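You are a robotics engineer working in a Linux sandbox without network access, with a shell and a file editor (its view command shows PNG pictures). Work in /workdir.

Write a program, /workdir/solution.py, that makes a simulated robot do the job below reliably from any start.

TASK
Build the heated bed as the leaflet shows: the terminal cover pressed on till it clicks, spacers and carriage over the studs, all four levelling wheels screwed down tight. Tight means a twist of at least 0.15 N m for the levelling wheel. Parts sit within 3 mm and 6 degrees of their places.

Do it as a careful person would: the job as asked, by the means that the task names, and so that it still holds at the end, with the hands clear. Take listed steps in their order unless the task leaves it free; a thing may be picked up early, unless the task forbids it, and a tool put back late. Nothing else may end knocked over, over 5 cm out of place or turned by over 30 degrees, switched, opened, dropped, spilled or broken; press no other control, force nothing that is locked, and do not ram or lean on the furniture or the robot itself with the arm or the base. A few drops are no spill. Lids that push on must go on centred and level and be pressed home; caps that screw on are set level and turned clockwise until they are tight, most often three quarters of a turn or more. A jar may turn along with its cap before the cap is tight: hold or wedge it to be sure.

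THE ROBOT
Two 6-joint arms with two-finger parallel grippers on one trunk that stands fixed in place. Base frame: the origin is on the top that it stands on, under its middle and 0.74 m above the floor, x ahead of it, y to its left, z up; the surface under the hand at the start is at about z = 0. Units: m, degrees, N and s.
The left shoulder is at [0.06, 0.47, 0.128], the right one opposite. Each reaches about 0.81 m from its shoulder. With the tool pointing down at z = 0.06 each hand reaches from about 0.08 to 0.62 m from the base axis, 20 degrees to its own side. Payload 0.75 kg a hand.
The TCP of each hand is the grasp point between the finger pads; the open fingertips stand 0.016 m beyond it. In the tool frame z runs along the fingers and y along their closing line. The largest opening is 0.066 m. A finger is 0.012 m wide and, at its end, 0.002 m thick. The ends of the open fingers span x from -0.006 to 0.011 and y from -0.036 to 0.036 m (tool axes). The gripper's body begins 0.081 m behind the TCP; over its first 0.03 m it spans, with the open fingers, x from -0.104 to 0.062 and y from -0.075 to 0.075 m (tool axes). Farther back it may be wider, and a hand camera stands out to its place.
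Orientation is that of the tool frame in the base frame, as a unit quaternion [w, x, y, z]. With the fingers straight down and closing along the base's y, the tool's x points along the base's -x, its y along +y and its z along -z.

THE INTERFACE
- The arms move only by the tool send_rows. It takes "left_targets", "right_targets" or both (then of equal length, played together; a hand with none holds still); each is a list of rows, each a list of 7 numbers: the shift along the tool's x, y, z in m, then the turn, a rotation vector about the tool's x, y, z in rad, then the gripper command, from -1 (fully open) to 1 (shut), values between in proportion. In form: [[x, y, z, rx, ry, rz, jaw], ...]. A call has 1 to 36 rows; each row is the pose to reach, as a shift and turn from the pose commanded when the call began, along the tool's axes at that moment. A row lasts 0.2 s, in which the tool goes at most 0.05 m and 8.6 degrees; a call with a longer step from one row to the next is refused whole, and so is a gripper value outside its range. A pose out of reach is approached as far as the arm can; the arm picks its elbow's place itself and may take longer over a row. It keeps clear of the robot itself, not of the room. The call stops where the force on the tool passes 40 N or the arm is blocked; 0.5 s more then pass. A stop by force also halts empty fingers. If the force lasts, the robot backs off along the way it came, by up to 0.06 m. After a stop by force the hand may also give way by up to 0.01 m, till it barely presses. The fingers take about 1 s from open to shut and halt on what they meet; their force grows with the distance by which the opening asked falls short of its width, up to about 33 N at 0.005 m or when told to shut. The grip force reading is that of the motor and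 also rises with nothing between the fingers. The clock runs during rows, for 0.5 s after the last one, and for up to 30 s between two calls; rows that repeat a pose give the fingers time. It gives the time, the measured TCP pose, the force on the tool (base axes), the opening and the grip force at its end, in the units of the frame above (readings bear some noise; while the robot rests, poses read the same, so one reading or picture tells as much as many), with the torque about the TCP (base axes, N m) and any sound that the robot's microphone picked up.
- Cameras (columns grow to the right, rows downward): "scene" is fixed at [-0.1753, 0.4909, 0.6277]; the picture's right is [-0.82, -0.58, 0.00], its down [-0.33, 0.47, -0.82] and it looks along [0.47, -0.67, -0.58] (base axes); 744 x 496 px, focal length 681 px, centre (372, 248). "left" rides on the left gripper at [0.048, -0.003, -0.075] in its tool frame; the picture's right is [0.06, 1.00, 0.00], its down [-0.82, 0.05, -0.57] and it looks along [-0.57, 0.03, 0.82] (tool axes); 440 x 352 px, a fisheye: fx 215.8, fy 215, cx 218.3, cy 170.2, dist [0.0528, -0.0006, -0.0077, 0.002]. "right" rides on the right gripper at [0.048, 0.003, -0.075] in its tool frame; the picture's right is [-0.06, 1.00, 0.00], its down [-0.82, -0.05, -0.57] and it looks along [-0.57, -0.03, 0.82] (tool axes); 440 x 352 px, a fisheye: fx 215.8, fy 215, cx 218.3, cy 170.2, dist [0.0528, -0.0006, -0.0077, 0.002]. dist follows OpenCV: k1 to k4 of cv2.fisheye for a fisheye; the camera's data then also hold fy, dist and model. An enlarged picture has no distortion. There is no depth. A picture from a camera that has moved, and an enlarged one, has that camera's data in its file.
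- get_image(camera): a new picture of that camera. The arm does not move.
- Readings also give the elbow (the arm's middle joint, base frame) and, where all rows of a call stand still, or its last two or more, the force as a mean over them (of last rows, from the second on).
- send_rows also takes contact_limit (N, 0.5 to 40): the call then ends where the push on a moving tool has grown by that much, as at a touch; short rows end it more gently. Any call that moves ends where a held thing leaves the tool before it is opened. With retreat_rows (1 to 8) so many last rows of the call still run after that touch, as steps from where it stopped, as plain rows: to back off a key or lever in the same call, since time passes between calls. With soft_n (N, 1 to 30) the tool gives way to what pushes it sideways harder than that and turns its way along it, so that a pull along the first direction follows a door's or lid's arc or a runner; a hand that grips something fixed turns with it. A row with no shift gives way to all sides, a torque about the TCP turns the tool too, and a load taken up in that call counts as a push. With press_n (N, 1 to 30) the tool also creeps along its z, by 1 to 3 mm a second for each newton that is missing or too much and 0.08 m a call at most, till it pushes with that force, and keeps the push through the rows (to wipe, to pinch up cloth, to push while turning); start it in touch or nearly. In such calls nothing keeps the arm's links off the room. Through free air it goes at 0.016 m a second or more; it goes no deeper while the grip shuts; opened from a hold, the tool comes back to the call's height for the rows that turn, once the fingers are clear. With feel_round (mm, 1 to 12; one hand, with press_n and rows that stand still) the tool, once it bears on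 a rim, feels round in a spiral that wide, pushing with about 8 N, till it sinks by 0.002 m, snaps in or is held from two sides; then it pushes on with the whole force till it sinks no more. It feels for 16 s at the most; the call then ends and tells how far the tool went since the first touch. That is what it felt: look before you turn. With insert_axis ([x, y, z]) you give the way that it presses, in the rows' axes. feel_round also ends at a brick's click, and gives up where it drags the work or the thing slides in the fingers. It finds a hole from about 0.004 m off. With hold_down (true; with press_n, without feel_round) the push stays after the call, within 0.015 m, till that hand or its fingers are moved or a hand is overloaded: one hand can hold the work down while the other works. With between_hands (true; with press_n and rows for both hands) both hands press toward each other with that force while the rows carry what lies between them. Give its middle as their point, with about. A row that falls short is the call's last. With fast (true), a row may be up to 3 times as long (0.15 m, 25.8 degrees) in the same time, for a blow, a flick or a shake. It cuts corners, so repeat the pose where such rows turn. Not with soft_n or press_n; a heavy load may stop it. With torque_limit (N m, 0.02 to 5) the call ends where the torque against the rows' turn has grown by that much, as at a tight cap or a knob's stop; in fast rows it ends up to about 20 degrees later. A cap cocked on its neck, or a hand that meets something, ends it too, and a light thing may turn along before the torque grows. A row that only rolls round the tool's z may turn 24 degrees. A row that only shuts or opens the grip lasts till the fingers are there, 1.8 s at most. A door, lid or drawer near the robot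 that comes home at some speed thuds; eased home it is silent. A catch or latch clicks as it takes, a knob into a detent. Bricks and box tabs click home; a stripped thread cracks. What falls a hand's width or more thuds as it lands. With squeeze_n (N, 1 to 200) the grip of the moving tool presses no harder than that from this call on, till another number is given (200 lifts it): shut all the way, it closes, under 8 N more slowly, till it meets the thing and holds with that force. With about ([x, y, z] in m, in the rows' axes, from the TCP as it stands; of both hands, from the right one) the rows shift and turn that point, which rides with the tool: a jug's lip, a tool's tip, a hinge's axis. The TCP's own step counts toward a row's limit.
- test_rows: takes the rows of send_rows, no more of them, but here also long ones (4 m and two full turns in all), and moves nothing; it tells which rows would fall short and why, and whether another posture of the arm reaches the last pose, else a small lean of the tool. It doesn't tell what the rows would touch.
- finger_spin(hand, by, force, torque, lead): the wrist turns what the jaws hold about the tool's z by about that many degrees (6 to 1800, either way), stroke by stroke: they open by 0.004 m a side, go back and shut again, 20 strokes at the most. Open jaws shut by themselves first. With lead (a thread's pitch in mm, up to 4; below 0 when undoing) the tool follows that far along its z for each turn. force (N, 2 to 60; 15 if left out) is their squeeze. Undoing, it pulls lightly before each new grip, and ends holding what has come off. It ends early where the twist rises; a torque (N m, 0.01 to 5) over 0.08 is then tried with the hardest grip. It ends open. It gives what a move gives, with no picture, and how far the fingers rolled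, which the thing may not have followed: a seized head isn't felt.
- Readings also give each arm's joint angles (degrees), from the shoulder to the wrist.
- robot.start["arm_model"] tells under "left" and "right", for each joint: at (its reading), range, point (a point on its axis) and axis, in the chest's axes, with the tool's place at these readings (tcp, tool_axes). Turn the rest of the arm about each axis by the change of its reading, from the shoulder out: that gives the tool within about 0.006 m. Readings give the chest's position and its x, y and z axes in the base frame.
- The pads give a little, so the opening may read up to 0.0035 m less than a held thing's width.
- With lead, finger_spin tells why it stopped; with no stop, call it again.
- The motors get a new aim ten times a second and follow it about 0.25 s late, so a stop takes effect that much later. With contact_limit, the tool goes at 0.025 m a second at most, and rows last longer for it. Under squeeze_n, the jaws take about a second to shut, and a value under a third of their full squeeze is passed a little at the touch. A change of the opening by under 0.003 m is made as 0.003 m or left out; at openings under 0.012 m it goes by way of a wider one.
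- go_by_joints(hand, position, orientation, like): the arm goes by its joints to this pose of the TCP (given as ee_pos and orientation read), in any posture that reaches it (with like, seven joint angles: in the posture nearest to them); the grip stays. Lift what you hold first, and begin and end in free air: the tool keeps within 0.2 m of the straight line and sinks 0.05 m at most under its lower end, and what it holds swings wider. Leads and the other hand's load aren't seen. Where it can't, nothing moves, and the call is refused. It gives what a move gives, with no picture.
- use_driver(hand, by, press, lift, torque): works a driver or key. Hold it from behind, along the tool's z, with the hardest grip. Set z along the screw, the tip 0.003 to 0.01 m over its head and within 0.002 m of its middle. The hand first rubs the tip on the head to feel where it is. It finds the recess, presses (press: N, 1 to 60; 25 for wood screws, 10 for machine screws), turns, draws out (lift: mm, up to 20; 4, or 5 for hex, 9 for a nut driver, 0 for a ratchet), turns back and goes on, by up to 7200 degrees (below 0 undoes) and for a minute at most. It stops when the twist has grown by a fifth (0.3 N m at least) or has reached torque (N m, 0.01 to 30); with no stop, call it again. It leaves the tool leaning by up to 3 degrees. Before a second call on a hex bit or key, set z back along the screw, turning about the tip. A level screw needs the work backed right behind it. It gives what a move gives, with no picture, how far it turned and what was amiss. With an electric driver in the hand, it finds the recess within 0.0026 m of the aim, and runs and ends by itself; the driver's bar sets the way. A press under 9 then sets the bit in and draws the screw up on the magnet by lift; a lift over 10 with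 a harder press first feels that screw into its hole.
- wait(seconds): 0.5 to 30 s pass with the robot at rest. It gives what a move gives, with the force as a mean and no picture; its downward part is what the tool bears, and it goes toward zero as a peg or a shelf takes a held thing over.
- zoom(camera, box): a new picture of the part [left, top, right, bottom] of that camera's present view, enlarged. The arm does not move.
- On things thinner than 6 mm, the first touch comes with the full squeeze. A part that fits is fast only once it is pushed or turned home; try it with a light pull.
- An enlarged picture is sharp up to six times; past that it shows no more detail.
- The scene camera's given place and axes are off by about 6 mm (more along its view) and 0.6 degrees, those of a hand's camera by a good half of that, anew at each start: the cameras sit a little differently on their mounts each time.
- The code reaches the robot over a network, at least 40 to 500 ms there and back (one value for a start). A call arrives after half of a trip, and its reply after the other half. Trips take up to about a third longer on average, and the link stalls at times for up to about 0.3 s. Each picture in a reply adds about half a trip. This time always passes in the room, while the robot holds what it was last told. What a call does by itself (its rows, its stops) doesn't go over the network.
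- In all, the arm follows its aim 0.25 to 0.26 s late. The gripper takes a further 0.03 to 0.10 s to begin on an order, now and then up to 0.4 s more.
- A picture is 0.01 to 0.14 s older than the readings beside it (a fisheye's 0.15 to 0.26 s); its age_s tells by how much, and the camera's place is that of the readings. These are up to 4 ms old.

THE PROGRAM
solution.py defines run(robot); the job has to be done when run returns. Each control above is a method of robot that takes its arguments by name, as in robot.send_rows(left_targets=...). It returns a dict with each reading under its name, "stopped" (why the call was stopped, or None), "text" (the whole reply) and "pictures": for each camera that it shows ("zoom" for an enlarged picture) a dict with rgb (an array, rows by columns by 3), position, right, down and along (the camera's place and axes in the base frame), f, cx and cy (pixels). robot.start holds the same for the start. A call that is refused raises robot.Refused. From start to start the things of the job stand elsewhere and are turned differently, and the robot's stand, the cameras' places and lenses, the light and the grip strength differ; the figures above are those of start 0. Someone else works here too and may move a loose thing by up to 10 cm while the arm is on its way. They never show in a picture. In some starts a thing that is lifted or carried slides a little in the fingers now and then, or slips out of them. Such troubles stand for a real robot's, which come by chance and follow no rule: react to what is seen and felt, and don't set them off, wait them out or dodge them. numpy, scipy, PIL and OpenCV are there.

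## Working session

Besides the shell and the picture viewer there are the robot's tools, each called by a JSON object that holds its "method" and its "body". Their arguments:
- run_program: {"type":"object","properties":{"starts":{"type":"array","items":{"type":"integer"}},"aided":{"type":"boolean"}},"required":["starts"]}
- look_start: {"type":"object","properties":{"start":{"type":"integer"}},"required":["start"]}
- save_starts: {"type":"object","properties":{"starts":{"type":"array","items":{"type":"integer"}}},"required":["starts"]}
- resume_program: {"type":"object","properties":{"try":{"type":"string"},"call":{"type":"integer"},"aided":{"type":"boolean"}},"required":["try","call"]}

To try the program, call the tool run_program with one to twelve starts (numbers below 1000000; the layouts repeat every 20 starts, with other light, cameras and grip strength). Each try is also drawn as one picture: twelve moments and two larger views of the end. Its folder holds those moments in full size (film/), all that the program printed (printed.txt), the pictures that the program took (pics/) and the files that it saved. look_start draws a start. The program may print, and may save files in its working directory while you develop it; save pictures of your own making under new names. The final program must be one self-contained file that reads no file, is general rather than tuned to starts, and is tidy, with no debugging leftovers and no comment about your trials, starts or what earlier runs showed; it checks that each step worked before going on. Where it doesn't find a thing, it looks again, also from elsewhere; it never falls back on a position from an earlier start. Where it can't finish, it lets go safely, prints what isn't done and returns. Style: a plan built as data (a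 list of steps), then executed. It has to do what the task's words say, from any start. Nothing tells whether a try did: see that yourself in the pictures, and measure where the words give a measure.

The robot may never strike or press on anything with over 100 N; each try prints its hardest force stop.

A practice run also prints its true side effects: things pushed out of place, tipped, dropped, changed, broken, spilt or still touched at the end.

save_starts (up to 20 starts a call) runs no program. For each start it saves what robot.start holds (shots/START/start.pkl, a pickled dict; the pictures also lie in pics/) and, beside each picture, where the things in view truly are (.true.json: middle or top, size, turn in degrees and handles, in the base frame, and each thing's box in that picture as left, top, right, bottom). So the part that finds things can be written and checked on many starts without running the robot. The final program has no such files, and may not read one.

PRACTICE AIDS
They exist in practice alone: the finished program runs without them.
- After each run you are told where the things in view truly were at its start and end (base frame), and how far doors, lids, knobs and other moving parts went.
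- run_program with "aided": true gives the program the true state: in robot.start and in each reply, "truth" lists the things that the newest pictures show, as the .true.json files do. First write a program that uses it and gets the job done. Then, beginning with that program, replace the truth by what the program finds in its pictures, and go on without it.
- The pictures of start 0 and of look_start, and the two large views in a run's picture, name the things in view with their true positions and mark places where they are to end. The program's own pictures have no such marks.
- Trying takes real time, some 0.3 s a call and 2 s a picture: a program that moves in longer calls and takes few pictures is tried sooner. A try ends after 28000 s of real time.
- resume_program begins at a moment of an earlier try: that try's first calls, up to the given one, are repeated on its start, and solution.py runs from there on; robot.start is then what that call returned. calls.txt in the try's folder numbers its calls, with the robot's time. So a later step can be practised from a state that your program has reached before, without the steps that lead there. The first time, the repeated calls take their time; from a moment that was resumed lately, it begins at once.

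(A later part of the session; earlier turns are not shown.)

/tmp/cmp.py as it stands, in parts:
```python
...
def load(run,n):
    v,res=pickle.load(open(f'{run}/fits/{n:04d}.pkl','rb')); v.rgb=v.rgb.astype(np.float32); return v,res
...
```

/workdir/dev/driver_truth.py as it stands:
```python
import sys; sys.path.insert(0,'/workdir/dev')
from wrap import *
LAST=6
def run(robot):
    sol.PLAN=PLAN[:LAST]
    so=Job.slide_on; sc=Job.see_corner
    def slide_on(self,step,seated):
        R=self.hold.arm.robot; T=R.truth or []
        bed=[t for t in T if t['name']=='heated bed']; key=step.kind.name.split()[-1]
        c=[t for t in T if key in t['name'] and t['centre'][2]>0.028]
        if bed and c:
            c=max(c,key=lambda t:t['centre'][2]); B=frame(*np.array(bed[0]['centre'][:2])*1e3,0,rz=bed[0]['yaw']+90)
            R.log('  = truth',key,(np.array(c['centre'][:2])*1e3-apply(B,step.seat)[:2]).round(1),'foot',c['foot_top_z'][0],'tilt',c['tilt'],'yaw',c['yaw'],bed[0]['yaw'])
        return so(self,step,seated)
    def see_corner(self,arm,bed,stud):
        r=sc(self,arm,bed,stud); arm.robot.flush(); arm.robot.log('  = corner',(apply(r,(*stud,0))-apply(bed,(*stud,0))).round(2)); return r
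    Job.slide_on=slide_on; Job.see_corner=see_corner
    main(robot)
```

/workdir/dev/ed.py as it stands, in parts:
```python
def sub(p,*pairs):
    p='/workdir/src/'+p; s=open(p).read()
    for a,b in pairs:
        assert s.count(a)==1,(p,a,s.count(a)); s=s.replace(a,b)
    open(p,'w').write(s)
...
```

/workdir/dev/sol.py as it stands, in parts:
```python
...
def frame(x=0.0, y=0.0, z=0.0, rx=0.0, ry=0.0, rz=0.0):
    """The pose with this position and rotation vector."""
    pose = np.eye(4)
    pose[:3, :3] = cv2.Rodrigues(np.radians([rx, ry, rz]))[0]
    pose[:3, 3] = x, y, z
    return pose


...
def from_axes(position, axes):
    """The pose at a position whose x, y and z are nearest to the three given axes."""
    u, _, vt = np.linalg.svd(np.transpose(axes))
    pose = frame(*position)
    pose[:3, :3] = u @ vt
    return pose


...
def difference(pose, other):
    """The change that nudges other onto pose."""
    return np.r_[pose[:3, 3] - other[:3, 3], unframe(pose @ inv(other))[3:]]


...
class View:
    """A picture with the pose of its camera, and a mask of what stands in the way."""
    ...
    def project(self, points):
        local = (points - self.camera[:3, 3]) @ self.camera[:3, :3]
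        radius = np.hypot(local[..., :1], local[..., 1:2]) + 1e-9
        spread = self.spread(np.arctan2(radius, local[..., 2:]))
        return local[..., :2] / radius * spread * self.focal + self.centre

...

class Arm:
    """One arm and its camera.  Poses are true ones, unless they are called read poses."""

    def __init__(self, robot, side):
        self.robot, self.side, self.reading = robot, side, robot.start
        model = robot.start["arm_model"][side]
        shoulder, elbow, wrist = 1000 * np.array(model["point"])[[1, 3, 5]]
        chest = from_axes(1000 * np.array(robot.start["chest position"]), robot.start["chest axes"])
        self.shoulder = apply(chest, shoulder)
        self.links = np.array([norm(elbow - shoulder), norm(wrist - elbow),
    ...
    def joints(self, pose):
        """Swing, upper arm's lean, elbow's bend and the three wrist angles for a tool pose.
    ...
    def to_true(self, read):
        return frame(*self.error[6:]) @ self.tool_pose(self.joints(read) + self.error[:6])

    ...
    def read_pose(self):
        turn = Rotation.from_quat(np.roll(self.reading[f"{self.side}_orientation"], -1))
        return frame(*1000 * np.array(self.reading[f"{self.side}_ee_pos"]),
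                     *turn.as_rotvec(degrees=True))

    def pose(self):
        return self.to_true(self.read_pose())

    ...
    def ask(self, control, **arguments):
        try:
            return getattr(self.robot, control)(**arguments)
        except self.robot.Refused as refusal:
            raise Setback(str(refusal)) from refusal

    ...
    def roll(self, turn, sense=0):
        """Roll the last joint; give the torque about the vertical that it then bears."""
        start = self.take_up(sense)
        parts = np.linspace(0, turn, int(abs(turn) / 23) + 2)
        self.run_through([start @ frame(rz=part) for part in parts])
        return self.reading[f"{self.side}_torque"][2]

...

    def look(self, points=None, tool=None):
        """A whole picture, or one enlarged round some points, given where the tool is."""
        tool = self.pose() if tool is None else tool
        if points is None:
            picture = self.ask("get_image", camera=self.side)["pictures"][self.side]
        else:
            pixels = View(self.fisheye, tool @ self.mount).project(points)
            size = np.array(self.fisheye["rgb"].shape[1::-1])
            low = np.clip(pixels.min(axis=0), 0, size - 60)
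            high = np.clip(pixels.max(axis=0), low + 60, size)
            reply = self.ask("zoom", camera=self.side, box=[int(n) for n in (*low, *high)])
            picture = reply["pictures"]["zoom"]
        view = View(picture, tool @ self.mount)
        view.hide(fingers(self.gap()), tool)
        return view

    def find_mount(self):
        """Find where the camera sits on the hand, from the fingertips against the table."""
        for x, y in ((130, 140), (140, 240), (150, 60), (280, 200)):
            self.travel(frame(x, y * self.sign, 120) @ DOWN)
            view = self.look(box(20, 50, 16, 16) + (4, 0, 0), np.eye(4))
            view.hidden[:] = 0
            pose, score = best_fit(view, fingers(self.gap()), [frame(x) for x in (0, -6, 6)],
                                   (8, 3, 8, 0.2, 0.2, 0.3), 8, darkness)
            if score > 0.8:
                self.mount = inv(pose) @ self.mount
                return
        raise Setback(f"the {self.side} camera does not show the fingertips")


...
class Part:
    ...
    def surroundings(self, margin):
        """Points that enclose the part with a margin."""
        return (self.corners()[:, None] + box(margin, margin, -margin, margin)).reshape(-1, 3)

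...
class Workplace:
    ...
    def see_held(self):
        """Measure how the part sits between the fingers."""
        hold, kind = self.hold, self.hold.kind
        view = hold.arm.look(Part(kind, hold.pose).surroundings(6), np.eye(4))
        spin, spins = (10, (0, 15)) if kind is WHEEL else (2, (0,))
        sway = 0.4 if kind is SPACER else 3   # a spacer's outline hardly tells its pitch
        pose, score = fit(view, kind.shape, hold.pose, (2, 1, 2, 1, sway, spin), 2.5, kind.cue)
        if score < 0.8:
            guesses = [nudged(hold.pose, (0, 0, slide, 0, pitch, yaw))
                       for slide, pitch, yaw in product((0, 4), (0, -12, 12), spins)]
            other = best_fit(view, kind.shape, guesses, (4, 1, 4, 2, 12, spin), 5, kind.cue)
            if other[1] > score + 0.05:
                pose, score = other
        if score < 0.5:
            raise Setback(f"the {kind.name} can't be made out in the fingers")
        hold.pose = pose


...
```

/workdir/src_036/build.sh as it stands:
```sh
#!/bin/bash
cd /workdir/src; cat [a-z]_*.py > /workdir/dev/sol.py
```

```bash
cd /workdir && python3 - <<'EOF'
import json,glob
for f in sorted(glob.glob('runs/037_start43/pics/*_zoom.json')):
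    n=int(f.split('/')[-1][:3])
    if 140<=n<=200:
        j=json.load(open(f)); print(n,j['position'],j['along'],j['f'],j['age_s'])
EOF
```

```text
140 [0.1549, -0.2313, 0.1137] [0.3671, 0.6113, -0.7011] 1052.7 0.182
143 [0.3584, -0.0555, 0.1442] [0.3992, 0.5683, -0.7194] 1064.5 0.166
145 [0.3582, -0.0561, 0.1442] [0.4001, 0.5655, -0.7212] 200.5 0.171
146 [0.3582, -0.0557, 0.1439] [0.4011, 0.567, -0.7194] 684.5 0.152
156 [0.3557, -0.0565, 0.1383] [0.4154, 0.5719, -0.7073] 1064.5 0.174
157 [0.3558, -0.0565, 0.1374] [0.4145, 0.5709, -0.7088] 185.3 0.158
158 [0.356, -0.0569, 0.1348] [0.4181, 0.568, -0.7089] 668.9 0.18
164 [0.3558, -0.0544, 0.1387] [0.4152, 0.5683, -0.7104] 1076.5 0.161
171 [0.3557, -0.0561, 0.1486] [0.412, 0.5663, -0.7138] 1076.5 0.178
172 [0.3557, -0.0562, 0.1485] [0.4119, 0.5661, -0.714] 204.4 0.156
173 [0.3557, -0.0562, 0.1483] [0.4118, 0.5659, -0.7142] 707.4 0.177
177 [0.3566, -0.0574, 0.1367] [0.4168, 0.5716, -0.7068] 1061.6 0.172
178 [0.3566, -0.0574, 0.1365] [0.4167, 0.5714, -0.707] 181.8 0.16
179 [0.3565, -0.0575, 0.1358] [0.4161, 0.5704, -0.7081] 657.4 0.181
185 [0.3566, -0.0566, 0.1363] [0.4131, 0.5714, -0.7091] 1061.6 0.152
188 [0.3562, -0.0564, 0.1367] [0.4165, 0.5691, -0.709] 1061.6 0.17
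192 [0.3559, -0.0568, 0.1348] [0.417, 0.5676, -0.7099] 1061.6 0.175
198 [0.3564, -0.0562, 0.1363] [0.4235, 0.5683, -0.7055] 1061.6 0.166
```

```bash
cd /workdir && cat > /tmp/drift.py <<'EOF'
import json,glob,sys,numpy as np,re
for run in sys.argv[1:]:
    calls=[l.split() for l in open(run+'/calls.txt') if re.match(r'\d+ ',l)]
    pics=[f for f in sorted(glob.glob(run+'/pics/*.json'),key=lambda f:int(f.split('/')[-1].split('_')[0])) if not f.split('/')[-1].startswith('000') and 'true' not in f]
    pc=[c for c in calls if c[3] in('zoom','get_image')]
    if len(pc)!=len(pics): print(run,'mismatch',len(pc),len(pics)); continue
    d=[]
    for i in range(len(pc)-1):
        if int(pc[i+1][0])==int(pc[i][0])+1:
            a,b=[np.array(json.load(open(pics[k]))['position'])*1e3 for k in(i,i+1)]
            if np.linalg.norm(a-b)<30: d.append((np.linalg.norm(a-b),int(pc[i][0]),(b-a).round(1)))
    v=np.array([x[0] for x in d])
    print(run.split('/')[-1],len(v),'median %.1f p90 %.1f max %.1f'%(np.median(v),np.percentile(v,90),v.max()),'n>0.5:',(v>0.5).sum(),[(x[1],x[2].tolist()) for x in sorted(d,key=lambda x:-x[0])[:3]])
EOF
python3 /tmp/drift.py runs/030_* runs/036_* runs/037_*
```

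```text
030_start40 43 median 0.1 p90 0.1 max 0.8 n>0.5: 2 [(132, [-0.1, -0.2, -0.8]), (143, [0.2, 0.4, 0.4]), (79, [0.0, -0.1, -0.4])]
030_start41 42 median 0.0 p90 0.1 max 0.4 n>0.5: 0 [(857, [-0.1, -0.1, -0.4]), (675, [-0.1, -0.1, -0.4]), (289, [-0.1, 0.0, -0.2])]
030_start42 43 median 0.1 p90 0.1 max 0.8 n>0.5: 1 [(258, [-0.4, -0.6, 0.3]), (695, [0.0, -0.1, -0.4]), (283, [-0.1, 0.0, -0.3])]
030_start43 77 median 0.1 p90 0.2 max 1.1 n>0.5: 3 [(118, [0.2, 0.3, -1.0]), (235, [-0.1, 0.0, -1.0]), (244, [0.1, -0.3, -0.7])]
030_start44 42 median 0.1 p90 0.1 max 0.5 n>0.5: 1 [(302, [0.0, -0.1, -0.5]), (268, [-0.1, 0.0, -0.2]), (474, [0.0, 0.0, -0.2])]
030_start45 41 median 0.1 p90 0.1 max 0.5 n>0.5: 0 [(142, [0.2, 0.3, 0.3]), (719, [0.0, 0.0, -0.3]), (280, [0.0, 0.0, -0.2])]
030_start46 43 median 0.1 p90 0.2 max 0.7 n>0.5: 3 [(100, [-0.2, -0.1, -0.7]), (326, [0.1, 0.0, -0.6]), (494, [-0.1, -0.1, -0.5])]
030_start47 41 median 0.1 p90 0.2 max 0.7 n>0.5: 1 [(466, [0.2, 0.1, -0.7]), (169, [0.0, -0.1, -0.3]), (145, [-0.2, -0.1, -0.1])]
030_start48 43 median 0.0 p90 0.3 max 0.8 n>0.5: 1 [(103, [0.1, 0.0, -0.8]), (301, [0.0, 0.0, -0.5]), (65, [-0.1, -0.1, -0.4])]
030_start49 43 median 0.1 p90 0.2 max 1.3 n>0.5: 1 [(308, [-0.2, -0.3, -1.2]), (304, [-0.1, 0.1, -0.3]), (186, [-0.1, -0.1, -0.2])]
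036_start27 26 median 0.1 p90 0.2 max 0.4 n>0.5: 0 [(117, [0.4, 0.2, 0.0]), (138, [-0.2, -0.2, 0.1]), (279, [0.0, 0.0, -0.2])]
036_start32 25 median 0.1 p90 0.2 max 0.2 n>0.5: 0 [(213, [0.1, -0.1, 0.2]), (105, [0.0, 0.1, 0.2]), (121, [0.0, 0.0, -0.2])]
036_start34 36 median 0.1 p90 0.1 max 0.5 n>0.5: 1 [(148, [-0.1, -0.2, -0.5]), (261, [-0.1, -0.1, -0.3]), (222, [0.2, -0.1, 0.0])]
036_start36 26 median 0.1 p90 0.5 max 0.8 n>0.5: 2 [(122, [-0.1, -0.2, -0.8]), (232, [0.0, 0.3, -0.6]), (77, [0.0, 0.0, -0.5])]
036_start43 28 median 0.1 p90 0.9 max 1.1 n>0.5: 7 [(191, [0.2, -0.6, -0.9]), (276, [-0.3, -0.5, -0.8]), (130, [-0.1, -0.5, -0.8])]
037_start32 33 median 0.1 p90 0.2 max 0.3 n>0.5: 0 [(132, [0.0, 0.0, -0.3]), (206, [-0.1, 0.0, -0.2]), (122, [0.0, 0.0, -0.2])]
037_start34 33 median 0.1 p90 0.3 max 0.5 n>0.5: 1 [(160, [0.1, -0.3, -0.4]), (207, [-0.2, -0.4, -0.1]), (206, [0.0, 0.1, -0.4])]
037_start36 33 median 0.1 p90 0.3 max 0.7 n>0.5: 2 [(293, [-0.6, -0.3, -0.3]), (117, [0.2, 0.0, -0.7]), (265, [-0.1, -0.1, -0.4])]
037_start43 37 median 0.1 p90 0.8 max 2.6 n>0.5: 6 [(129, [0.2, -0.4, -2.6]), (198, [-0.4, -0.3, -1.0]), (278, [-0.3, -0.3, -0.8])]
```

```bash
cd /workdir && cat > solution.py <<'EOF'
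import numpy as np
def run(robot):
    P=lambda r:print(r['clock'],(np.array(r['right_ee_pos'])*1e3).round(1),r['right_wrist_force'],r['right_joint angles'])
    P(robot.start)
    r=robot.zoom(camera='right',box=[174,106,245,192]); print(list(r),r['text'])
    for i in range(24): P(robot.wait(seconds=0.5))
EOF
```

```text
(no output)
```

{"method": "resume_program", "body": {"try": "037_start43", "call": 127}}

```text
start 43: the program ran to its end; ended at 273 s after 25 calls; force stops 0; side effects: hb spacer3 is still touched; picture: runs/038_start43/film.png
truly, at the start (base frame, m): silicone spacer middle [0.301, 0.223, 0.009], turned 175.0 degrees; silicone spacer middle [0.25, -0.061, 0.019], turned -4.0 degrees; silicone spacer middle [0.203, 0.128, 0.009], turned 62.0 degrees; silicone spacer middle [0.184, -0.183, 0.009], turned 31.0 degrees; bed carriage middle [0.39, 0.12, 0.019], turned -84.0 degrees; terminal cover middle [0.245, -0.237, 0.017], turned -173.0 degrees; levelling wheel middle [0.335, -0.172, 0.016], turned 56.0 degrees; levelling wheel middle [0.318, -0.28, 0.016], turned -67.0 degrees; levelling wheel middle [0.452, -0.202, 0.016], turned -81.0 degrees; levelling wheel middle [0.452, -0.13, 0.016], turned -33.0 degrees; heated bed middle [0.35, -0.06, 0.027], turned -90.0 degrees; bed kit board middle [0.35, -0.06, 0.008], turned -90.0 degrees; heated bed leaflet middle [0.617, -0.04, 0.133], turned -84.0 degrees; folded teal t-shirt middle [0.322, -0.5, 0.052], turned -90.0 degrees; folded teal t-shirt middle [0.333, -0.501, 0.031], turned -89.0 degrees; folded teal t-shirt middle [0.324, -0.498, 0.01], turned -91.0 degrees
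truly, at the end (base frame, m): silicone spacer middle [0.301, 0.223, 0.009], turned 175.0 degrees; silicone spacer middle [0.25, -0.061, 0.019], turned -4.0 degrees; silicone spacer middle [0.203, 0.128, 0.009], turned 62.0 degrees; silicone spacer middle [0.391, -0.012, 0.051], turned 28.0 degrees; bed carriage middle [0.39, 0.12, 0.019], turned -84.0 degrees; terminal cover middle [0.397, -0.059, 0.02], turned 90.0 degrees; levelling wheel middle [0.335, -0.172, 0.016], turned 56.0 degrees; levelling wheel middle [0.318, -0.28, 0.016], turned -67.0 degrees; levelling wheel middle [0.452, -0.202, 0.016], turned -81.0 degrees; levelling wheel middle [0.452, -0.13, 0.016], turned -33.0 degrees; heated bed middle [0.351, -0.059, 0.027], turned -90.0 degrees; bed kit board middle [0.35, -0.06, 0.008], turned -90.0 degrees; heated bed leaflet middle [0.617, -0.04, 0.133], turned -84.0 degrees; teal t-shirt middle [0.365, 0.423, 0.039], its own corners (two of the hem, then the upper outer ends) [[0.361, 0.343, 0.006], [0.342, 0.419, 0.005], [0.464, 0.44, 0.005], [0.292, 0.363, 0.007]], the middle of its top edge [0.418, 0.514, 0.005], 17% lying open; washing tub middle [0.375, 0.415, 0.03], turned 0.0 degrees
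242.0 [391.   -7.7  72.7] [0.9, 1.7, 3.0] [54.3, 39.9, 0.0, 59.7, 0.2, 70.4, -2.9]
['stopped', 'text', '4.93 times; it has an f, cx and cy of its own', 'pictures'] 4.93 times; it has an f, cx and cy of its own
243.8 [390.8  -8.6  67.8] [3.0, 3.3, 1.2] [54.3, 40.1, 0.0, 60.3, 0.1, 69.8, -2.8]
245.1 [391.2  -9.5  67.8] [-0.1, -0.3, 0.4] [54.3, 40.1, 0.0, 60.3, -0.1, 70.0, -2.8]
246.4 [391.2  -9.6  67.6] [-1.0, -0.7, 0.8] [54.3, 40.2, 0.0, 60.3, -0.1, 70.0, -2.8]
247.6 [391.2  -9.6  67.5] [-1.1, 0.6, 1.4] [54.3, 40.2, 0.0, 60.3, -0.1, 70.0, -2.8]
248.9 [391.2  -9.6  67.5] [-0.6, -0.1, 1.4] [54.3, 40.2, 0.0, 60.3, -0.1, 70.0, -2.8]
250.2 [391.2  -9.6  67.5] [-0.1, 0.0, 1.0] [54.3, 40.2, 0.0, 60.3, -0.1, 70.0, -2.8]
251.6 [391.1  -9.6  67.4] [-0.5, 0.2, 1.7] [54.3, 40.2, 0.0, 60.3, -0.1, 70.0, -2.8]
252.8 [391.1  -9.6  67.4] [-0.5, -0.3, 0.3] [54.3, 40.2, 0.0, 60.3, -0.1, 70.0, -2.8]
254.2 [391.1  -9.6  67.4] [-0.4, 0.2, 0.6] [54.3, 40.2, 0.0, 60.3, -0.1, 70.0, -2.8]
255.5 [391.1  -9.6  67.4] [0.0, -0.3, 1.7] [54.3, 40.2, 0.0, 60.3, -0.1, 70.0, -2.8]
256.7 [391.1  -9.6  67.3] [0.3, -0.7, 0.0] [54.3, 40.2, 0.0, 60.3, -0.1, 70.0, -2.8]
258.0 [391.1  -9.6  67.3] [0.2, -0.1, 0.6] [54.3, 40.2, 0.0, 60.3, -0.1, 70.0, -2.8]
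259.2 [391.1  -9.6  67.3] [0.5, -0.9, 1.3] [54.3, 40.2, 0.0, 60.3, -0.1, 70.0, -2.8]
260.5 [391.1  -9.6  67.3] [-0.1, -0.1, 1.8] [54.3, 40.2, 0.0, 60.3, -0.1, 70.0, -2.8]
261.8 [391.1  -9.6  67.3] [-0.3, 0.3, 1.4] [54.3, 40.2, 0.0, 60.3, -0.1, 70.0, -2.8]
263.1 [391.2  -9.6  67.3] [0.7, -0.4, 2.7] [54.3, 40.2, 0.0, 60.3, -0.1, 70.0, -2.8]
264.4 [391.2  -9.6  67.3] [0.0, 0.2, 1.6] [54.3, 40.2, 0.0, 60.3, -0.1, 70.0, -2.8]
265.7 [391.1  -9.6  67.1] [-1.1, 0.0, 0.6] [54.3, 40.2, 0.0, 60.3, -0.1, 70.0, -2.8]
266.9 [391.   -9.6  67. ] [-1.2, -0.3, 1.4] [54.3, 40.2, 0.0, 60.3, -0.1, 70.0, -2.8]
268.2 [391.   -9.6  67. ] [-0.3, -0.7, 1.4] [54.3, 40.2, 0.0, 60.3, -0.1, 70.0, -2.8]
269.4 [391.   -9.7  66.9] [0.0, 0.2, 0.9] [54.3, 40.2, 0.0, 60.3, -0.1, 70.0, -2.8]
270.7 [391.   -9.7  66.8] [-0.3, 0.1, 0.8] [54.3, 40.2, 0.0, 60.3, -0.1, 70.0, -2.8]
271.9 [391.   -9.7  66.8] [-0.8, 0.6, 1.2] [54.3, 40.2, 0.0, 60.3, -0.1, 70.0, -2.8]
273.2 [391.   -9.7  66.7] [-0.3, 0.2, 0.8] [54.3, 40.2, 0.0, 60.3, -0.1, 70.0, -2.8]
```

```bash
cd /workdir && grep -n "read_pose\|\.mount\|\.reading" src/*.py
```

```text
src/d_arm.py:21:        self.robot, self.side, self.reading = robot, side, robot.start
src/d_arm.py:30:        self.aim = self.read_pose()
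src/d_arm.py:37:        self.mount = inv(self.aim) @ from_axes(
src/d_arm.py:69:    def read_pose(self):
src/d_arm.py:70:        turn = Rotation.from_quat(np.roll(self.reading[f"{self.side}_orientation"], -1))
src/d_arm.py:71:        return frame(*1000 * np.array(self.reading[f"{self.side}_ee_pos"]),
src/d_arm.py:75:        return self.to_true(self.read_pose())
src/d_arm.py:78:        return 1000 * self.reading[f"{self.side}_finger_gap"]
src/d_arm.py:81:        return self.reading[f"{self.side}_wrist_force"][2]
src/d_arm.py:102:        self.reading = self.ask("send_rows", **{f"{self.side}_targets": rows}, **options)
src/d_arm.py:104:        sounds = self.reading["text"].partition("heard:")[2]
src/d_arm.py:106:        if self.reading["stopped"] or "out of reach" in self.reading["text"]:
src/d_arm.py:107:            self.aim, self.sense = self.read_pose(), 0
src/d_arm.py:113:            raise Setback(self.reading["stopped"] or "a place is out of reach")
src/d_arm.py:170:            self.lag += gain * (end - self.joints(self.read_pose()) - self.lag)
src/d_arm.py:171:            miss = difference(read, self.read_pose())
src/d_arm.py:217:        return self.reading[f"{self.side}_torque"][2]
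src/d_arm.py:227:        ahead = self.mount[:3, 3] + reach * frame(ry=-sight)[:3, 2]
src/d_arm.py:241:            pixels = View(self.fisheye, tool @ self.mount).project(points)
src/d_arm.py:247:        view = View(picture, tool @ self.mount)
src/d_arm.py:260:                self.mount = inv(pose) @ self.mount
src/g_workplace.py:109:                seen.append((arm.read_pose(), inv(arm.pose()) @ pose))
src/g_workplace.py:208:        viewpoints.sort(key=lambda pose: -abs(axis @ (apply(pose, arm.mount[:3, 3]) - middle)))
```

```bash
cd /workdir && PYTHONPATH=dev python3 - <<'EOF'
from ed import *
sub('d_arm.py',
("""class Arm:
""",'''def camera_pose(picture):
    return from_axes(1000 * np.array(picture["position"]),
                     [picture[axis] for axis in ("right", "down", "along")])


class Arm:
'''),
("self.robot, self.side, self.reading = robot, side, robot.start\n","self.robot, self.side = robot, side\n        self.take_reading(robot.start)\n"),
("self.aim = self.read_pose()\n        self.opening","self.aim = self.read\n        self.opening"),
("""        self.mount = inv(self.aim) @ from_axes(
            1000 * np.array(self.fisheye["position"]),
            [self.fisheye[axis] for axis in ("right", "down", "along")])
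""","""        self.mount = self.read_mount = inv(self.read) @ camera_pose(self.fisheye)
"""),
("""    def read_pose(self):
        turn = Rotation.from_quat(np.roll(self.reading[f"{self.side}_orientation"], -1))
        return frame(*1000 * np.array(self.reading[f"{self.side}_ee_pos"]),
                     *turn.as_rotvec(degrees=True))
""","""    def take_reading(self, reading):
        turn = Rotation.from_quat(np.roll(reading[f"{self.side}_orientation"], -1))
        self.reading = reading
        self.read = frame(*1000 * np.array(reading[f"{self.side}_ee_pos"]),
                          *turn.as_rotvec(degrees=True))
"""),
("return self.to_true(self.read_pose())","return self.to_true(self.read)"),
("""self.reading = self.ask("send_rows", **{f"{self.side}_targets": rows}, **options)""","""self.take_reading(self.ask("send_rows", **{f"{self.side}_targets": rows}, **options))"""),
("self.aim, self.sense = self.read_pose(), 0","self.aim, self.sense = self.read, 0"),
("self.joints(self.read_pose())","self.joints(self.read)"),
("difference(read, self.read_pose())","difference(read, self.read)"),
('''        """A whole picture, or one enlarged round some points, given where the tool is."""
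        tool = self.pose() if tool is None else tool
''','''        """A whole picture, or one enlarged round some points, in the base's or the tool's frame."""
'''),
("def look(self, points=None, tool=None):","def look(self, points=None, in_hand=False):"),
("""            pixels = View(self.fisheye, tool @ self.mount).project(points)
""","""            camera = self.mount if in_hand else self.pose() @ self.mount
            pixels = View(self.fisheye, camera).project(points)
"""),
("""        view = View(picture, tool @ self.mount)
""","""        self.read = camera_pose(picture) @ inv(self.read_mount)   # a joint may slip at rest
        tool = np.eye(4) if in_hand else self.pose()
        view = View(picture, tool @ self.mount)
"""),
("(4, 0, 0), np.eye(4))","(4, 0, 0), in_hand=True)"))
sub('g_workplace.py',("arm.read_pose()","arm.read"),("surroundings(6), np.eye(4))","surroundings(6), in_hand=True)"))
EOF
./build.sh; awk 'length>100' dev/sol.py; grep -n "read_pose" dev/*.py | grep -v "sol_\|candidate\|fallback" | head; cp dev/driver_truth.py solution.py; grep -n "\.look(" src/*.py
```

```text
src/d_arm.py:262:            view = self.look(box(20, 50, 16, 16) + (4, 0, 0), in_hand=True)
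src/g_workplace.py:59:        view = arm.look(points)
src/g_workplace.py:68:            yield self.look(arm)
src/g_workplace.py:104:            view = arm.look(apply(self.bed, box(95, 100, 0, 0)))
src/g_workplace.py:175:            self.scan(arm.look())
src/g_workplace.py:189:        view = arm.look(part.surroundings(14))
src/g_workplace.py:211:            view = arm.look(part.surroundings(14))
src/g_workplace.py:221:        view = self.look(arm, apply(self.bed, box(66, 73, 0, 0)))
src/g_workplace.py:234:        view = self.look(arm, apply(bed, box(28, 28, 0, 0) + (*stud, 0)))
src/g_workplace.py:246:        view = hold.arm.look(Part(kind, hold.pose).surroundings(6), in_hand=True)
src/h_job.py:55:            view = arm.look(Part(kind, seat).surroundings(9))
src/h_job.py:104:        view = arm.look(part.surroundings(10))
```

{"method": "run_program", "body": {"starts": [34,43,23,3], "aided": true}}

```text
start 34: the program ran to its end; ended at 563 s after 346 calls; force stops 0; side effects: none; picture: runs/039_start34/film.png
truly, at the start (base frame, m): silicone spacer middle [0.218, 0.22, 0.009], turned 159.0 degrees; silicone spacer middle [0.201, 0.113, 0.009], turned -107.0 degrees; silicone spacer middle [0.288, 0.15, 0.019], turned 36.0 degrees; silicone spacer middle [0.302, 0.104, 0.019], turned 79.0 degrees; bed carriage middle [0.4, 0.157, 0.019], turned -108.0 degrees; terminal cover middle [0.219, -0.044, 0.014], turned -170.0 degrees; levelling wheel middle [0.448, -0.273, 0.016], turned -40.0 degrees; levelling wheel middle [0.379, -0.258, 0.016], turned 163.0 degrees; levelling wheel middle [0.454, -0.02, 0.016], turned -11.0 degrees; levelling wheel middle [0.417, -0.16, 0.016], turned -168.0 degrees; heated bed middle [0.35, -0.06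, 0.027], turned -90.0 degrees; bed kit board middle [0.35, -0.06, 0.008], turned -90.0 degrees; teal t-shirt middle [0.365, 0.423, 0.039], its own corners (two of the hem, then the upper outer ends) [[0.361, 0.343, 0.006], [0.342, 0.419, 0.005], [0.464, 0.44, 0.005], [0.292, 0.363, 0.007]], the middle of its top edge [0.418, 0.514, 0.005], 17% lying open; heated bed leaflet middle [0.636, -0.136, 0.133], turned -95.0 degrees; washing tub middle [0.375, 0.415, 0.03], turned 0.0 degrees; folded teal t-shirt middle [0.322, -0.5, 0.052], turned -90.0 degrees
truly, at the end (base frame, m): silicone spacer middle [0.392, -0.108, 0.023], turned 49.0 degrees; silicone spacer middle [0.391, -0.013, 0.023], turned -125.0 degrees; silicone spacer middle [0.31, -0.013, 0.023], turned -79.0 degrees; silicone spacer middle [0.311, -0.108, 0.023], turned -122.0 degrees; bed carriage middle [0.351, -0.061, 0.04], turned 91.0 degrees; terminal cover middle [0.397, -0.06, 0.02], turned 91.0 degrees; levelling wheel middle [0.448, -0.273, 0.016], turned -40.0 degrees; levelling wheel middle [0.379, -0.258, 0.016], turned 163.0 degrees; levelling wheel middle [0.454, -0.02, 0.016], turned -11.0 degrees; levelling wheel middle [0.417, -0.16, 0.016], turned -168.0 degrees; teal t-shirt middle [0.365, 0.423, 0.039], its own corners (two of the hem, then the upper outer ends) [[0.361, 0.343, 0.006], [0.342, 0.419, 0.005], [0.464, 0.44, 0.005], [0.292, 0.363, 0.007]], the middle of its top edge [0.418, 0.514, 0.005], 17% lying open; folded teal t-shirt middle [0.322, -0.5, 0.052], turned -90.0 degrees; washing tub middle [0.375, 0.415, 0.03], turned 0.0 degrees; folded teal t-shirt middle [0.333, -0.501, 0.031], turned -89.0 degrees; folded teal t-shirt middle [0.324, -0.498, 0.01], turned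 -91.0 degrees; heated bed middle [0.351, -0.061, 0.027], turned -89.0 degrees
The bed is built.

start 43: the program ran to its end; ended at 661 s after 359 calls; force stops 0; side effects: none; picture: runs/039_start43/film.png
truly, at the start (base frame, m): silicone spacer middle [0.301, 0.223, 0.009], turned 175.0 degrees; silicone spacer middle [0.25, -0.061, 0.019], turned -4.0 degrees; silicone spacer middle [0.203, 0.128, 0.009], turned 62.0 degrees; silicone spacer middle [0.184, -0.183, 0.009], turned 31.0 degrees; bed carriage middle [0.39, 0.12, 0.019], turned -84.0 degrees; terminal cover middle [0.245, -0.237, 0.017], turned -173.0 degrees; levelling wheel middle [0.335, -0.172, 0.016], turned 56.0 degrees; levelling wheel middle [0.318, -0.28, 0.016], turned -67.0 degrees; levelling wheel middle [0.452, -0.202, 0.016], turned -81.0 degrees; levelling wheel middle [0.452, -0.13, 0.016], turned -33.0 degrees; heated bed middle [0.35, -0.06, 0.027], turned -90.0 degrees; bed kit board middle [0.35, -0.06, 0.008], turned -90.0 degrees; heated bed leaflet middle [0.617, -0.04, 0.133], turned -84.0 degrees; folded teal t-shirt middle [0.322, -0.5, 0.052], turned -90.0 degrees; folded teal t-shirt middle [0.333, -0.501, 0.031], turned -89.0 degrees; folded teal t-shirt middle [0.324, -0.498, 0.01], turned -91.0 degrees
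truly, at the end (base frame, m): silicone spacer middle [0.392, -0.107, 0.023], turned 49.0 degrees; silicone spacer middle [0.312, -0.107, 0.023], turned 82.0 degrees; silicone spacer middle [0.312, -0.012, 0.023], turned -105.0 degrees; silicone spacer middle [0.392, -0.011, 0.023], turned 28.0 degrees; bed carriage middle [0.352, -0.06, 0.04], turned -90.0 degrees; terminal cover middle [0.398, -0.059, 0.02], turned 90.0 degrees; levelling wheel middle [0.335, -0.172, 0.016], turned 56.0 degrees; levelling wheel middle [0.318, -0.28, 0.016], turned -67.0 degrees; levelling wheel middle [0.452, -0.202, 0.016], turned -81.0 degrees; levelling wheel middle [0.452, -0.13, 0.016], turned -33.0 degrees; teal t-shirt middle [0.365, 0.423, 0.039], its own corners (two of the hem, then the upper outer ends) [[0.361, 0.343, 0.006], [0.342, 0.419, 0.005], [0.464, 0.44, 0.005], [0.292, 0.363, 0.007]], the middle of its top edge [0.418, 0.514, 0.005], 17% lying open; folded teal t-shirt middle [0.322, -0.5, 0.052], turned -90.0 degrees; washing tub middle [0.375, 0.415, 0.03], turned 0.0 degrees; folded teal t-shirt middle [0.333, -0.501, 0.031], turned -89.0 degrees; folded teal t-shirt middle [0.324, -0.498, 0.01], turned -91.0 degrees; heated bed middle [0.352, -0.059, 0.027], turned -90.0 degrees
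The bed is built.

start 23: the program ran to its end; ended at 700 s after 381 calls; force stops 0; side effects: none; picture: runs/039_start23/film.png
truly, at the start (base frame, m): silicone spacer middle [0.301, 0.223, 0.009], turned 175.0 degrees; silicone spacer middle [0.25, -0.061, 0.019], turned -4.0 degrees; silicone spacer middle [0.203, 0.128, 0.009], turned 62.0 degrees; silicone spacer middle [0.184, -0.183, 0.009], turned 31.0 degrees; bed carriage middle [0.39, 0.12, 0.019], turned -84.0 degrees; terminal cover middle [0.245, -0.237, 0.017], turned -173.0 degrees; levelling wheel middle [0.335, -0.172, 0.016], turned 56.0 degrees; levelling wheel middle [0.318, -0.28, 0.016], turned -67.0 degrees; levelling wheel middle [0.452, -0.202, 0.016], turned -81.0 degrees; levelling wheel middle [0.452, -0.13, 0.016], turned -33.0 degrees; heated bed middle [0.35, -0.06, 0.027], turned -90.0 degrees; bed kit board middle [0.35, -0.06, 0.008], turned -90.0 degrees; heated bed leaflet middle [0.617, -0.04, 0.133], turned -84.0 degrees; teal t-shirt middle [0.365, 0.423, 0.039], its own corners (two of the hem, then the upper outer ends) [[0.361, 0.343, 0.006], [0.342, 0.419, 0.005], [0.464, 0.44, 0.005], [0.292, 0.363, 0.007]], the middle of its top edge [0.418, 0.514, 0.005], 17% lying open; washing tub middle [0.375, 0.415, 0.03], turned 0.0 degrees; folded teal t-shirt middle [0.322, -0.5, 0.052], turned -90.0 degrees
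truly, at the end (base frame, m): silicone spacer middle [0.39, -0.109, 0.023], turned 49.0 degrees; silicone spacer middle [0.31, -0.108, 0.023], turned 87.0 degrees; silicone spacer middle [0.31, -0.012, 0.023], turned -108.0 degrees; silicone spacer middle [0.392, -0.012, 0.023], turned 26.0 degrees; bed carriage middle [0.352, -0.06, 0.04], turned -90.0 degrees; terminal cover middle [0.397, -0.061, 0.02], turned 90.0 degrees; levelling wheel middle [0.335, -0.172, 0.016], turned 56.0 degrees; levelling wheel middle [0.318, -0.28, 0.016], turned -67.0 degrees; levelling wheel middle [0.452, -0.202, 0.016], turned -81.0 degrees; levelling wheel middle [0.452, -0.13, 0.016], turned -33.0 degrees; teal t-shirt middle [0.365, 0.423, 0.039], its own corners (two of the hem, then the upper outer ends) [[0.361, 0.343, 0.006], [0.342, 0.419, 0.005], [0.464, 0.44, 0.005], [0.292, 0.363, 0.007]], the middle of its top edge [0.418, 0.514, 0.005], 17% lying open; folded teal t-shirt middle [0.322, -0.5, 0.052], turned -90.0 degrees; washing tub middle [0.375, 0.415, 0.03], turned 0.0 degrees; folded teal t-shirt middle [0.333, -0.501, 0.031], turned -89.0 degrees; folded teal t-shirt middle [0.324, -0.498, 0.01], turned -91.0 degrees; heated bed middle [0.351, -0.06, 0.027], turned -90.0 degrees
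put the carriage over the studs: stopped in row 8 (left hand): the held thing left the tool; the commanded pose is now the measured one
The bed is built.

start 3: the program ran to its end; ended at 484 s after 318 calls; force stops 0; side effects: none; picture: runs/039_start3/film.png
truly, at the start (base frame, m): silicone spacer middle [0.301, 0.223, 0.009], turned 175.0 degrees; silicone spacer middle [0.25, -0.061, 0.019], turned -4.0 degrees; silicone spacer middle [0.203, 0.128, 0.009], turned 62.0 degrees; silicone spacer middle [0.184, -0.183, 0.009], turned 31.0 degrees; bed carriage middle [0.39, 0.12, 0.019], turned -84.0 degrees; terminal cover middle [0.245, -0.237, 0.017], turned -173.0 degrees; levelling wheel middle [0.335, -0.172, 0.016], turned 56.0 degrees; levelling wheel middle [0.318, -0.28, 0.016], turned -67.0 degrees; levelling wheel middle [0.452, -0.202, 0.016], turned -81.0 degrees; levelling wheel middle [0.452, -0.13, 0.016], turned -33.0 degrees; heated bed middle [0.35, -0.06, 0.027], turned -90.0 degrees; bed kit board middle [0.35, -0.06, 0.008], turned -90.0 degrees; teal t-shirt middle [0.365, 0.423, 0.039], its own corners (two of the hem, then the upper outer ends) [[0.361, 0.343, 0.006], [0.342, 0.419, 0.005], [0.464, 0.44, 0.005], [0.292, 0.363, 0.007]], the middle of its top edge [0.418, 0.514, 0.005], 17% lying open; washing tub middle [0.375, 0.415, 0.03], turned 0.0 degrees; heated bed leaflet middle [0.617, -0.04, 0.133], turned -84.0 degrees; folded teal t-shirt middle [0.322, -0.5, 0.052], turned -90.0 degrees
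truly, at the end (base frame, m): silicone spacer middle [0.391, -0.107, 0.023], turned 48.0 degrees; silicone spacer middle [0.31, -0.106, 0.023], turned 86.0 degrees; silicone spacer middle [0.31, -0.011, 0.023], turned -106.0 degrees; silicone spacer middle [0.39, -0.011, 0.023], turned 26.0 degrees; bed carriage middle [0.351, -0.059, 0.04], turned -90.0 degrees; terminal cover middle [0.396, -0.059, 0.02], turned 90.0 degrees; levelling wheel middle [0.335, -0.172, 0.016], turned 56.0 degrees; levelling wheel middle [0.318, -0.28, 0.016], turned -67.0 degrees; levelling wheel middle [0.452, -0.202, 0.016], turned -81.0 degrees; levelling wheel middle [0.452, -0.13, 0.016], turned -33.0 degrees; teal t-shirt middle [0.365, 0.423, 0.039], its own corners (two of the hem, then the upper outer ends) [[0.361, 0.343, 0.006], [0.342, 0.419, 0.005], [0.464, 0.44, 0.005], [0.292, 0.363, 0.007]], the middle of its top edge [0.418, 0.514, 0.005], 17% lying open; folded teal t-shirt middle [0.322, -0.5, 0.052], turned -90.0 degrees; washing tub middle [0.375, 0.415, 0.03], turned 0.0 degrees; folded teal t-shirt middle [0.333, -0.501, 0.031], turned -89.0 degrees; folded teal t-shirt middle [0.324, -0.498, 0.01], turned -91.0 degrees; heated bed middle [0.35, -0.059, 0.027], turned -90.0 degrees
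The bed is built.
```

```bash
cd /workdir && python3 dev/lu.py runs/039*/log.txt; grep -h "= truth\|= corner" runs/039*/log.txt | sed 's/  */ /g' | tr '\n' ' ' | sed 's/= corner//g; s/ = truth/ ==>/g; s/ -90.0 /\n/g; s/ -89.0 /\n/g'
```

```text
039_start23 cover r   0 held [-0.5 -0.1] pitch 0.0 st [1] bed [0. 0.] z 13.3 -1.1/2.5 -0.0/3.8 1.5/7.1
039_start23 space r -10 held [0.1 0.6] pitch 0.2 st [2] bed [0.5 0.1] z 13.3 -0.4/2.4 -0.1/2.5 1.8/6.1
039_start23 space r   0 held [-0.8  0.4] pitch 0.0 st [7] bed [-0.1  0.4] z 13.7 0.6/2.9 5.2/12.0 W 5.5/4.2
039_start23 space l   0 held [-1.6  2.4] pitch 0.6 st [3, 5, 1, 1, 6, 2] bed [0.2 0. ] z 13.3 0.8/2.8 1.5/1.2 1.1/2.1 -1.9/1.7 1.2/2.8 -0.8/2.6 7.5/12.8 W 2.9/6.6
039_start23 space r   0 held [-2.3  1.1] pitch -0.0 st [3, 3, 3] bed [-0.1  0.1] z 12.9 -0.5/3.5 0.8/2.4 -0.1/3.3 5.3/13.6 W 6.5/3.9 W
039_start23 carri l -20 held [-0.2 -1. ] pitch 0.7 st [3, 1] bed [0.1 0.2] z 13.1 -1.3/1.8 -0.9/0.3
039_start23 carri r   0 held [-1.1  1. ] pitch 2.9 st [7, 3] bed [ 0.  -0.3] z 13.5 -0.2/1.2 -1.2/1.6 6.7/10.7 W 2.6/1.6
039_start3 cover r   0 held [-0.6 -1.6] pitch -0.0 st [1] bed [-0.2  0. ] z 13.3 0.5/3.3 -0.1/4.1 1.7/5.2
039_start3 space r -10 held [-1.9  0.3] pitch 0.8 st [1] bed [ 0.  -0.4] z 13.2 0.0/2.1 -0.3/2.8 2.1/7.7
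039_start3 space r   0 held [-1.5 -1.4] pitch 0.0 st [2, 1, 1, 1, 2] bed [0.  0.4] z 13.4 -0.4/2.0 -0.1/2.8 -0.5/1.7 0.3/3.2 -0.5/2.9 -1.0/2.0 2.3/8.8
039_start3 space l   0 held [-0.8 -1.3] pitch 0.0 st [3, 2] bed [0.1 0.1] z 13.3 -0.1/3.4 -0.1/2.6 0.2/1.5 2.1/7.1
039_start3 space r   0 held [-1.8 -0.6] pitch -0.0 st [3] bed [0.1 0.2] z 13.0 0.0/2.7 0.7/3.4 2.0/6.6
039_start3 carri l -20 held [-0.7 -1.4] pitch 0.7 st [2, 1, 1, 3, 4, 1] bed [ 0.5 -0.1] z 13.2 0.4/1.0 0.7/2.3 1.0/2.0 2.4/1.8 -1.4/1.0 0.8/1.0 0.3/1.6 3.6/10.4
039_start34 cover r  35 held [ 0.5 -4.1] pitch -33.3 st [1, 3] bed [-0.2  0. ] z 13.2 -1.1/1.8 0.2/1.7 0.7/4.8 2.6/9.4
039_start34 space r -20 held [-1.9 -2.2] pitch -0.5 st [1, 3, 2, 1] bed [ 0.6 -1. ] z 13.5 -0.6/2.7 0.4/2.2 0.3/2.1 -0.3/2.4 6.2/11.0 W 4.4/2.2
039_start34 space r -20 held [-0.7  0. ] pitch -0.5 st [1, 3] bed [0.1 1.1] z 13.3 -0.0/2.5 0.0/2.1 -0.3/2.2 2.8/7.7
039_start34 space l   0 held [ 0.4 -0.4] pitch 0.6 st [2] bed [ 0.3 -0.2] z 12.9 -0.1/2.2 7.0/9.4 W 5.3/2.4
039_start34 space r   0 held [-1.  -0.1] pitch -0.6 st [5, 1] bed [-0.1  0.9] z 13.6 -0.3/1.6 0.5/2.1 0.5/2.9 2.0/7.6
039_start34 carri l  20 held [ 0.7 -0.6] pitch 2.3 st [3, 2, 1, 1, 3] bed [0.7 0. ] z 14.8 2.1/1.6 0.1/1.8 0.0/1.3 0.9/1.6 0.0/2.4 7.9/12.7 W 3.7/6.2
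039_start43 cover r   0 held [-0.3 -0.5] pitch -0.0 st [2, 2] bed [0.  0.1] z 13.5 0.9/2.7 -0.1/2.5 0.4/4.5 2.2/9.3
039_start43 space r -10 held [-0.7  1.6] pitch 0.2 st [2, 6, 4, 2, 2] bed [ 0.8 -0.2] z 13.8 -0.4/-0.2 0.1/1.5 -0.5/1.3 -0.6/1.5 -1.3/0.9 3.5/2.2 3.1/7.5
039_start43 space r   0 held [-1.7  0.5] pitch 0.6 st [1, 1] bed [0.2 0.6] z 13.8 -0.8/3.5 -1.0/2.6 0.2/3.4 2.5/10.8
039_start43 space l   0 held [-0.9  1.6] pitch 0.0 st [3] bed [0.1 0.2] z 14.3 2.5/1.5 8.1/6.5 W
039_start43 space l   0 held [-1.   1.6] pitch 0.0 st [2, 3, 4, 3, 5, 2] bed [0.2 0.4] z 14.3 0.2/3.0 0.4/1.9 -0.0/3.3 0.4/2.6 0.1/2.8 -0.2/3.4 -0.4/2.5 2.6/8.8
039_start43 space r   0 held [-2.2  1.2] pitch -0.6 st [2, 1] bed [0.3 0.5] z 13.5 -0.9/1.5 -0.2/2.0 5.9/12.5 W 2.5/3.0
039_start43 carri l -20 held [-0.3 -1.4] pitch 0.1 st [2] bed [ 0.3 -0.2] z 14.1 0.4/1.4 1.2/2.1 4.4/11.0
 ==> cover [-1. 0.] foot 0.025 tilt 0 yaw 90.0
  [ 0.18 0.05 -0. ]   [ 0.17 0.01 -0. ]  ==> spacer [-1. 1.] foot 0.047 tilt 1 yaw 27.0
  [-0.08 -0.04 0. ]   [-0.02 0.03 0. ]  ==> spacer [0. 0.] foot 0.047 tilt 0 yaw 85.0
  [-0.22 0.2 0. ]   [-0.08 0.23 0. ]  ==> spacer [2. 0.] foot 0.044 tilt 1 yaw -105.0
  [-0.02 -0.14 0. ]   [-0.01 -0.21 0. ]  ==> spacer [0. 1.] foot 0.047 tilt 0 yaw 50.0
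 ==> carriage [1. 1.] foot 0.043 tilt 2 yaw
-90.0  ==> cover [-1. 0.] foot 0.027 tilt 0 yaw 90.0
  [ 0.07 -0.04 -0. ]   [ 0.09 -0.05 -0. ]  ==> spacer [-1. 0.] foot 0.047 tilt 1 yaw 26.0
  [ 0.03 0.27 -0. ]   [-0.16 -0.05 0. ]  ==> spacer [-1. 0.] foot 0.047 tilt 1 yaw 86.0
  [-0.08 0.3 0. ]   [-0. 0.14 0. ]  ==> spacer [-1. 0.] foot 0.047 tilt 1 yaw -106.0
  [ 0.01 -0.16 0. ]   [ 0.05 -0.17 0. ]  ==> spacer [ 0. -1.] foot 0.047 tilt 1 yaw 49.0
 ==> carriage [1. 0.] foot 0.046 tilt 2 yaw -91.0
 ==> cover [ 0. -1.] foot 0.026 tilt 0 yaw 90.0
  [ 0.31 -0.47 -0. ]   [ 1.03 -0.18 0. ]  ==> spacer [-1. 1.] foot 0.046 tilt 5 yaw -124.0
  [-0.64 -0.3 0. ]   [-0.78 -0.25 0. ]  ==> spacer [ 2. -1.] foot 0.047 tilt 3 yaw -122.0
  [0.11 0.35 0. ]   [0.22 0.32 0. ]  ==> spacer [-1.2 -0.3] foot 0.048 tilt 0 yaw -78.0
  [ 0.14 -0.27 0. ]   [ 0.13 -0.25 0. ]  ==> spacer [1. 0.] foot 0.048 tilt 0 yaw 49.0
 ==> carriage [ 1. -2.] foot 0.046 tilt 1 yaw 90.0
 ==> cover [-1. 0.] foot 0.026 tilt 0 yaw 90.0
  [-0.97 -1.83 -0. ]   [1.73 1.9 0. ]  ==> spacer [0. 0.] foot 0.044 tilt 3 yaw 28.0
  [-0.1 0.07 0. ]   [-0.11 -0.09 0. ]  ==> spacer [-1. 1.] foot 0.046 tilt 2 yaw 82.0
  [-0.35 0.69 0. ]   [-0.71 0.66 0. ]  ==> spacer [-1. 0.] foot 0.046 tilt 0 yaw -106.0
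  [-0.04 0.34 0. ]   [-0.04 0.36 0. ]  ==> spacer [-1. 0.] foot 0.047 tilt 0 yaw -105.0
  [ 0.38 -0.25 0. ]   [ 0.15 -0.25 0. ]  ==> spacer [0. 0.] foot 0.047 tilt 1 yaw 50.0
 ==> carriage [1. 0.] foot 0.045 tilt 1 yaw
-90.0 
```

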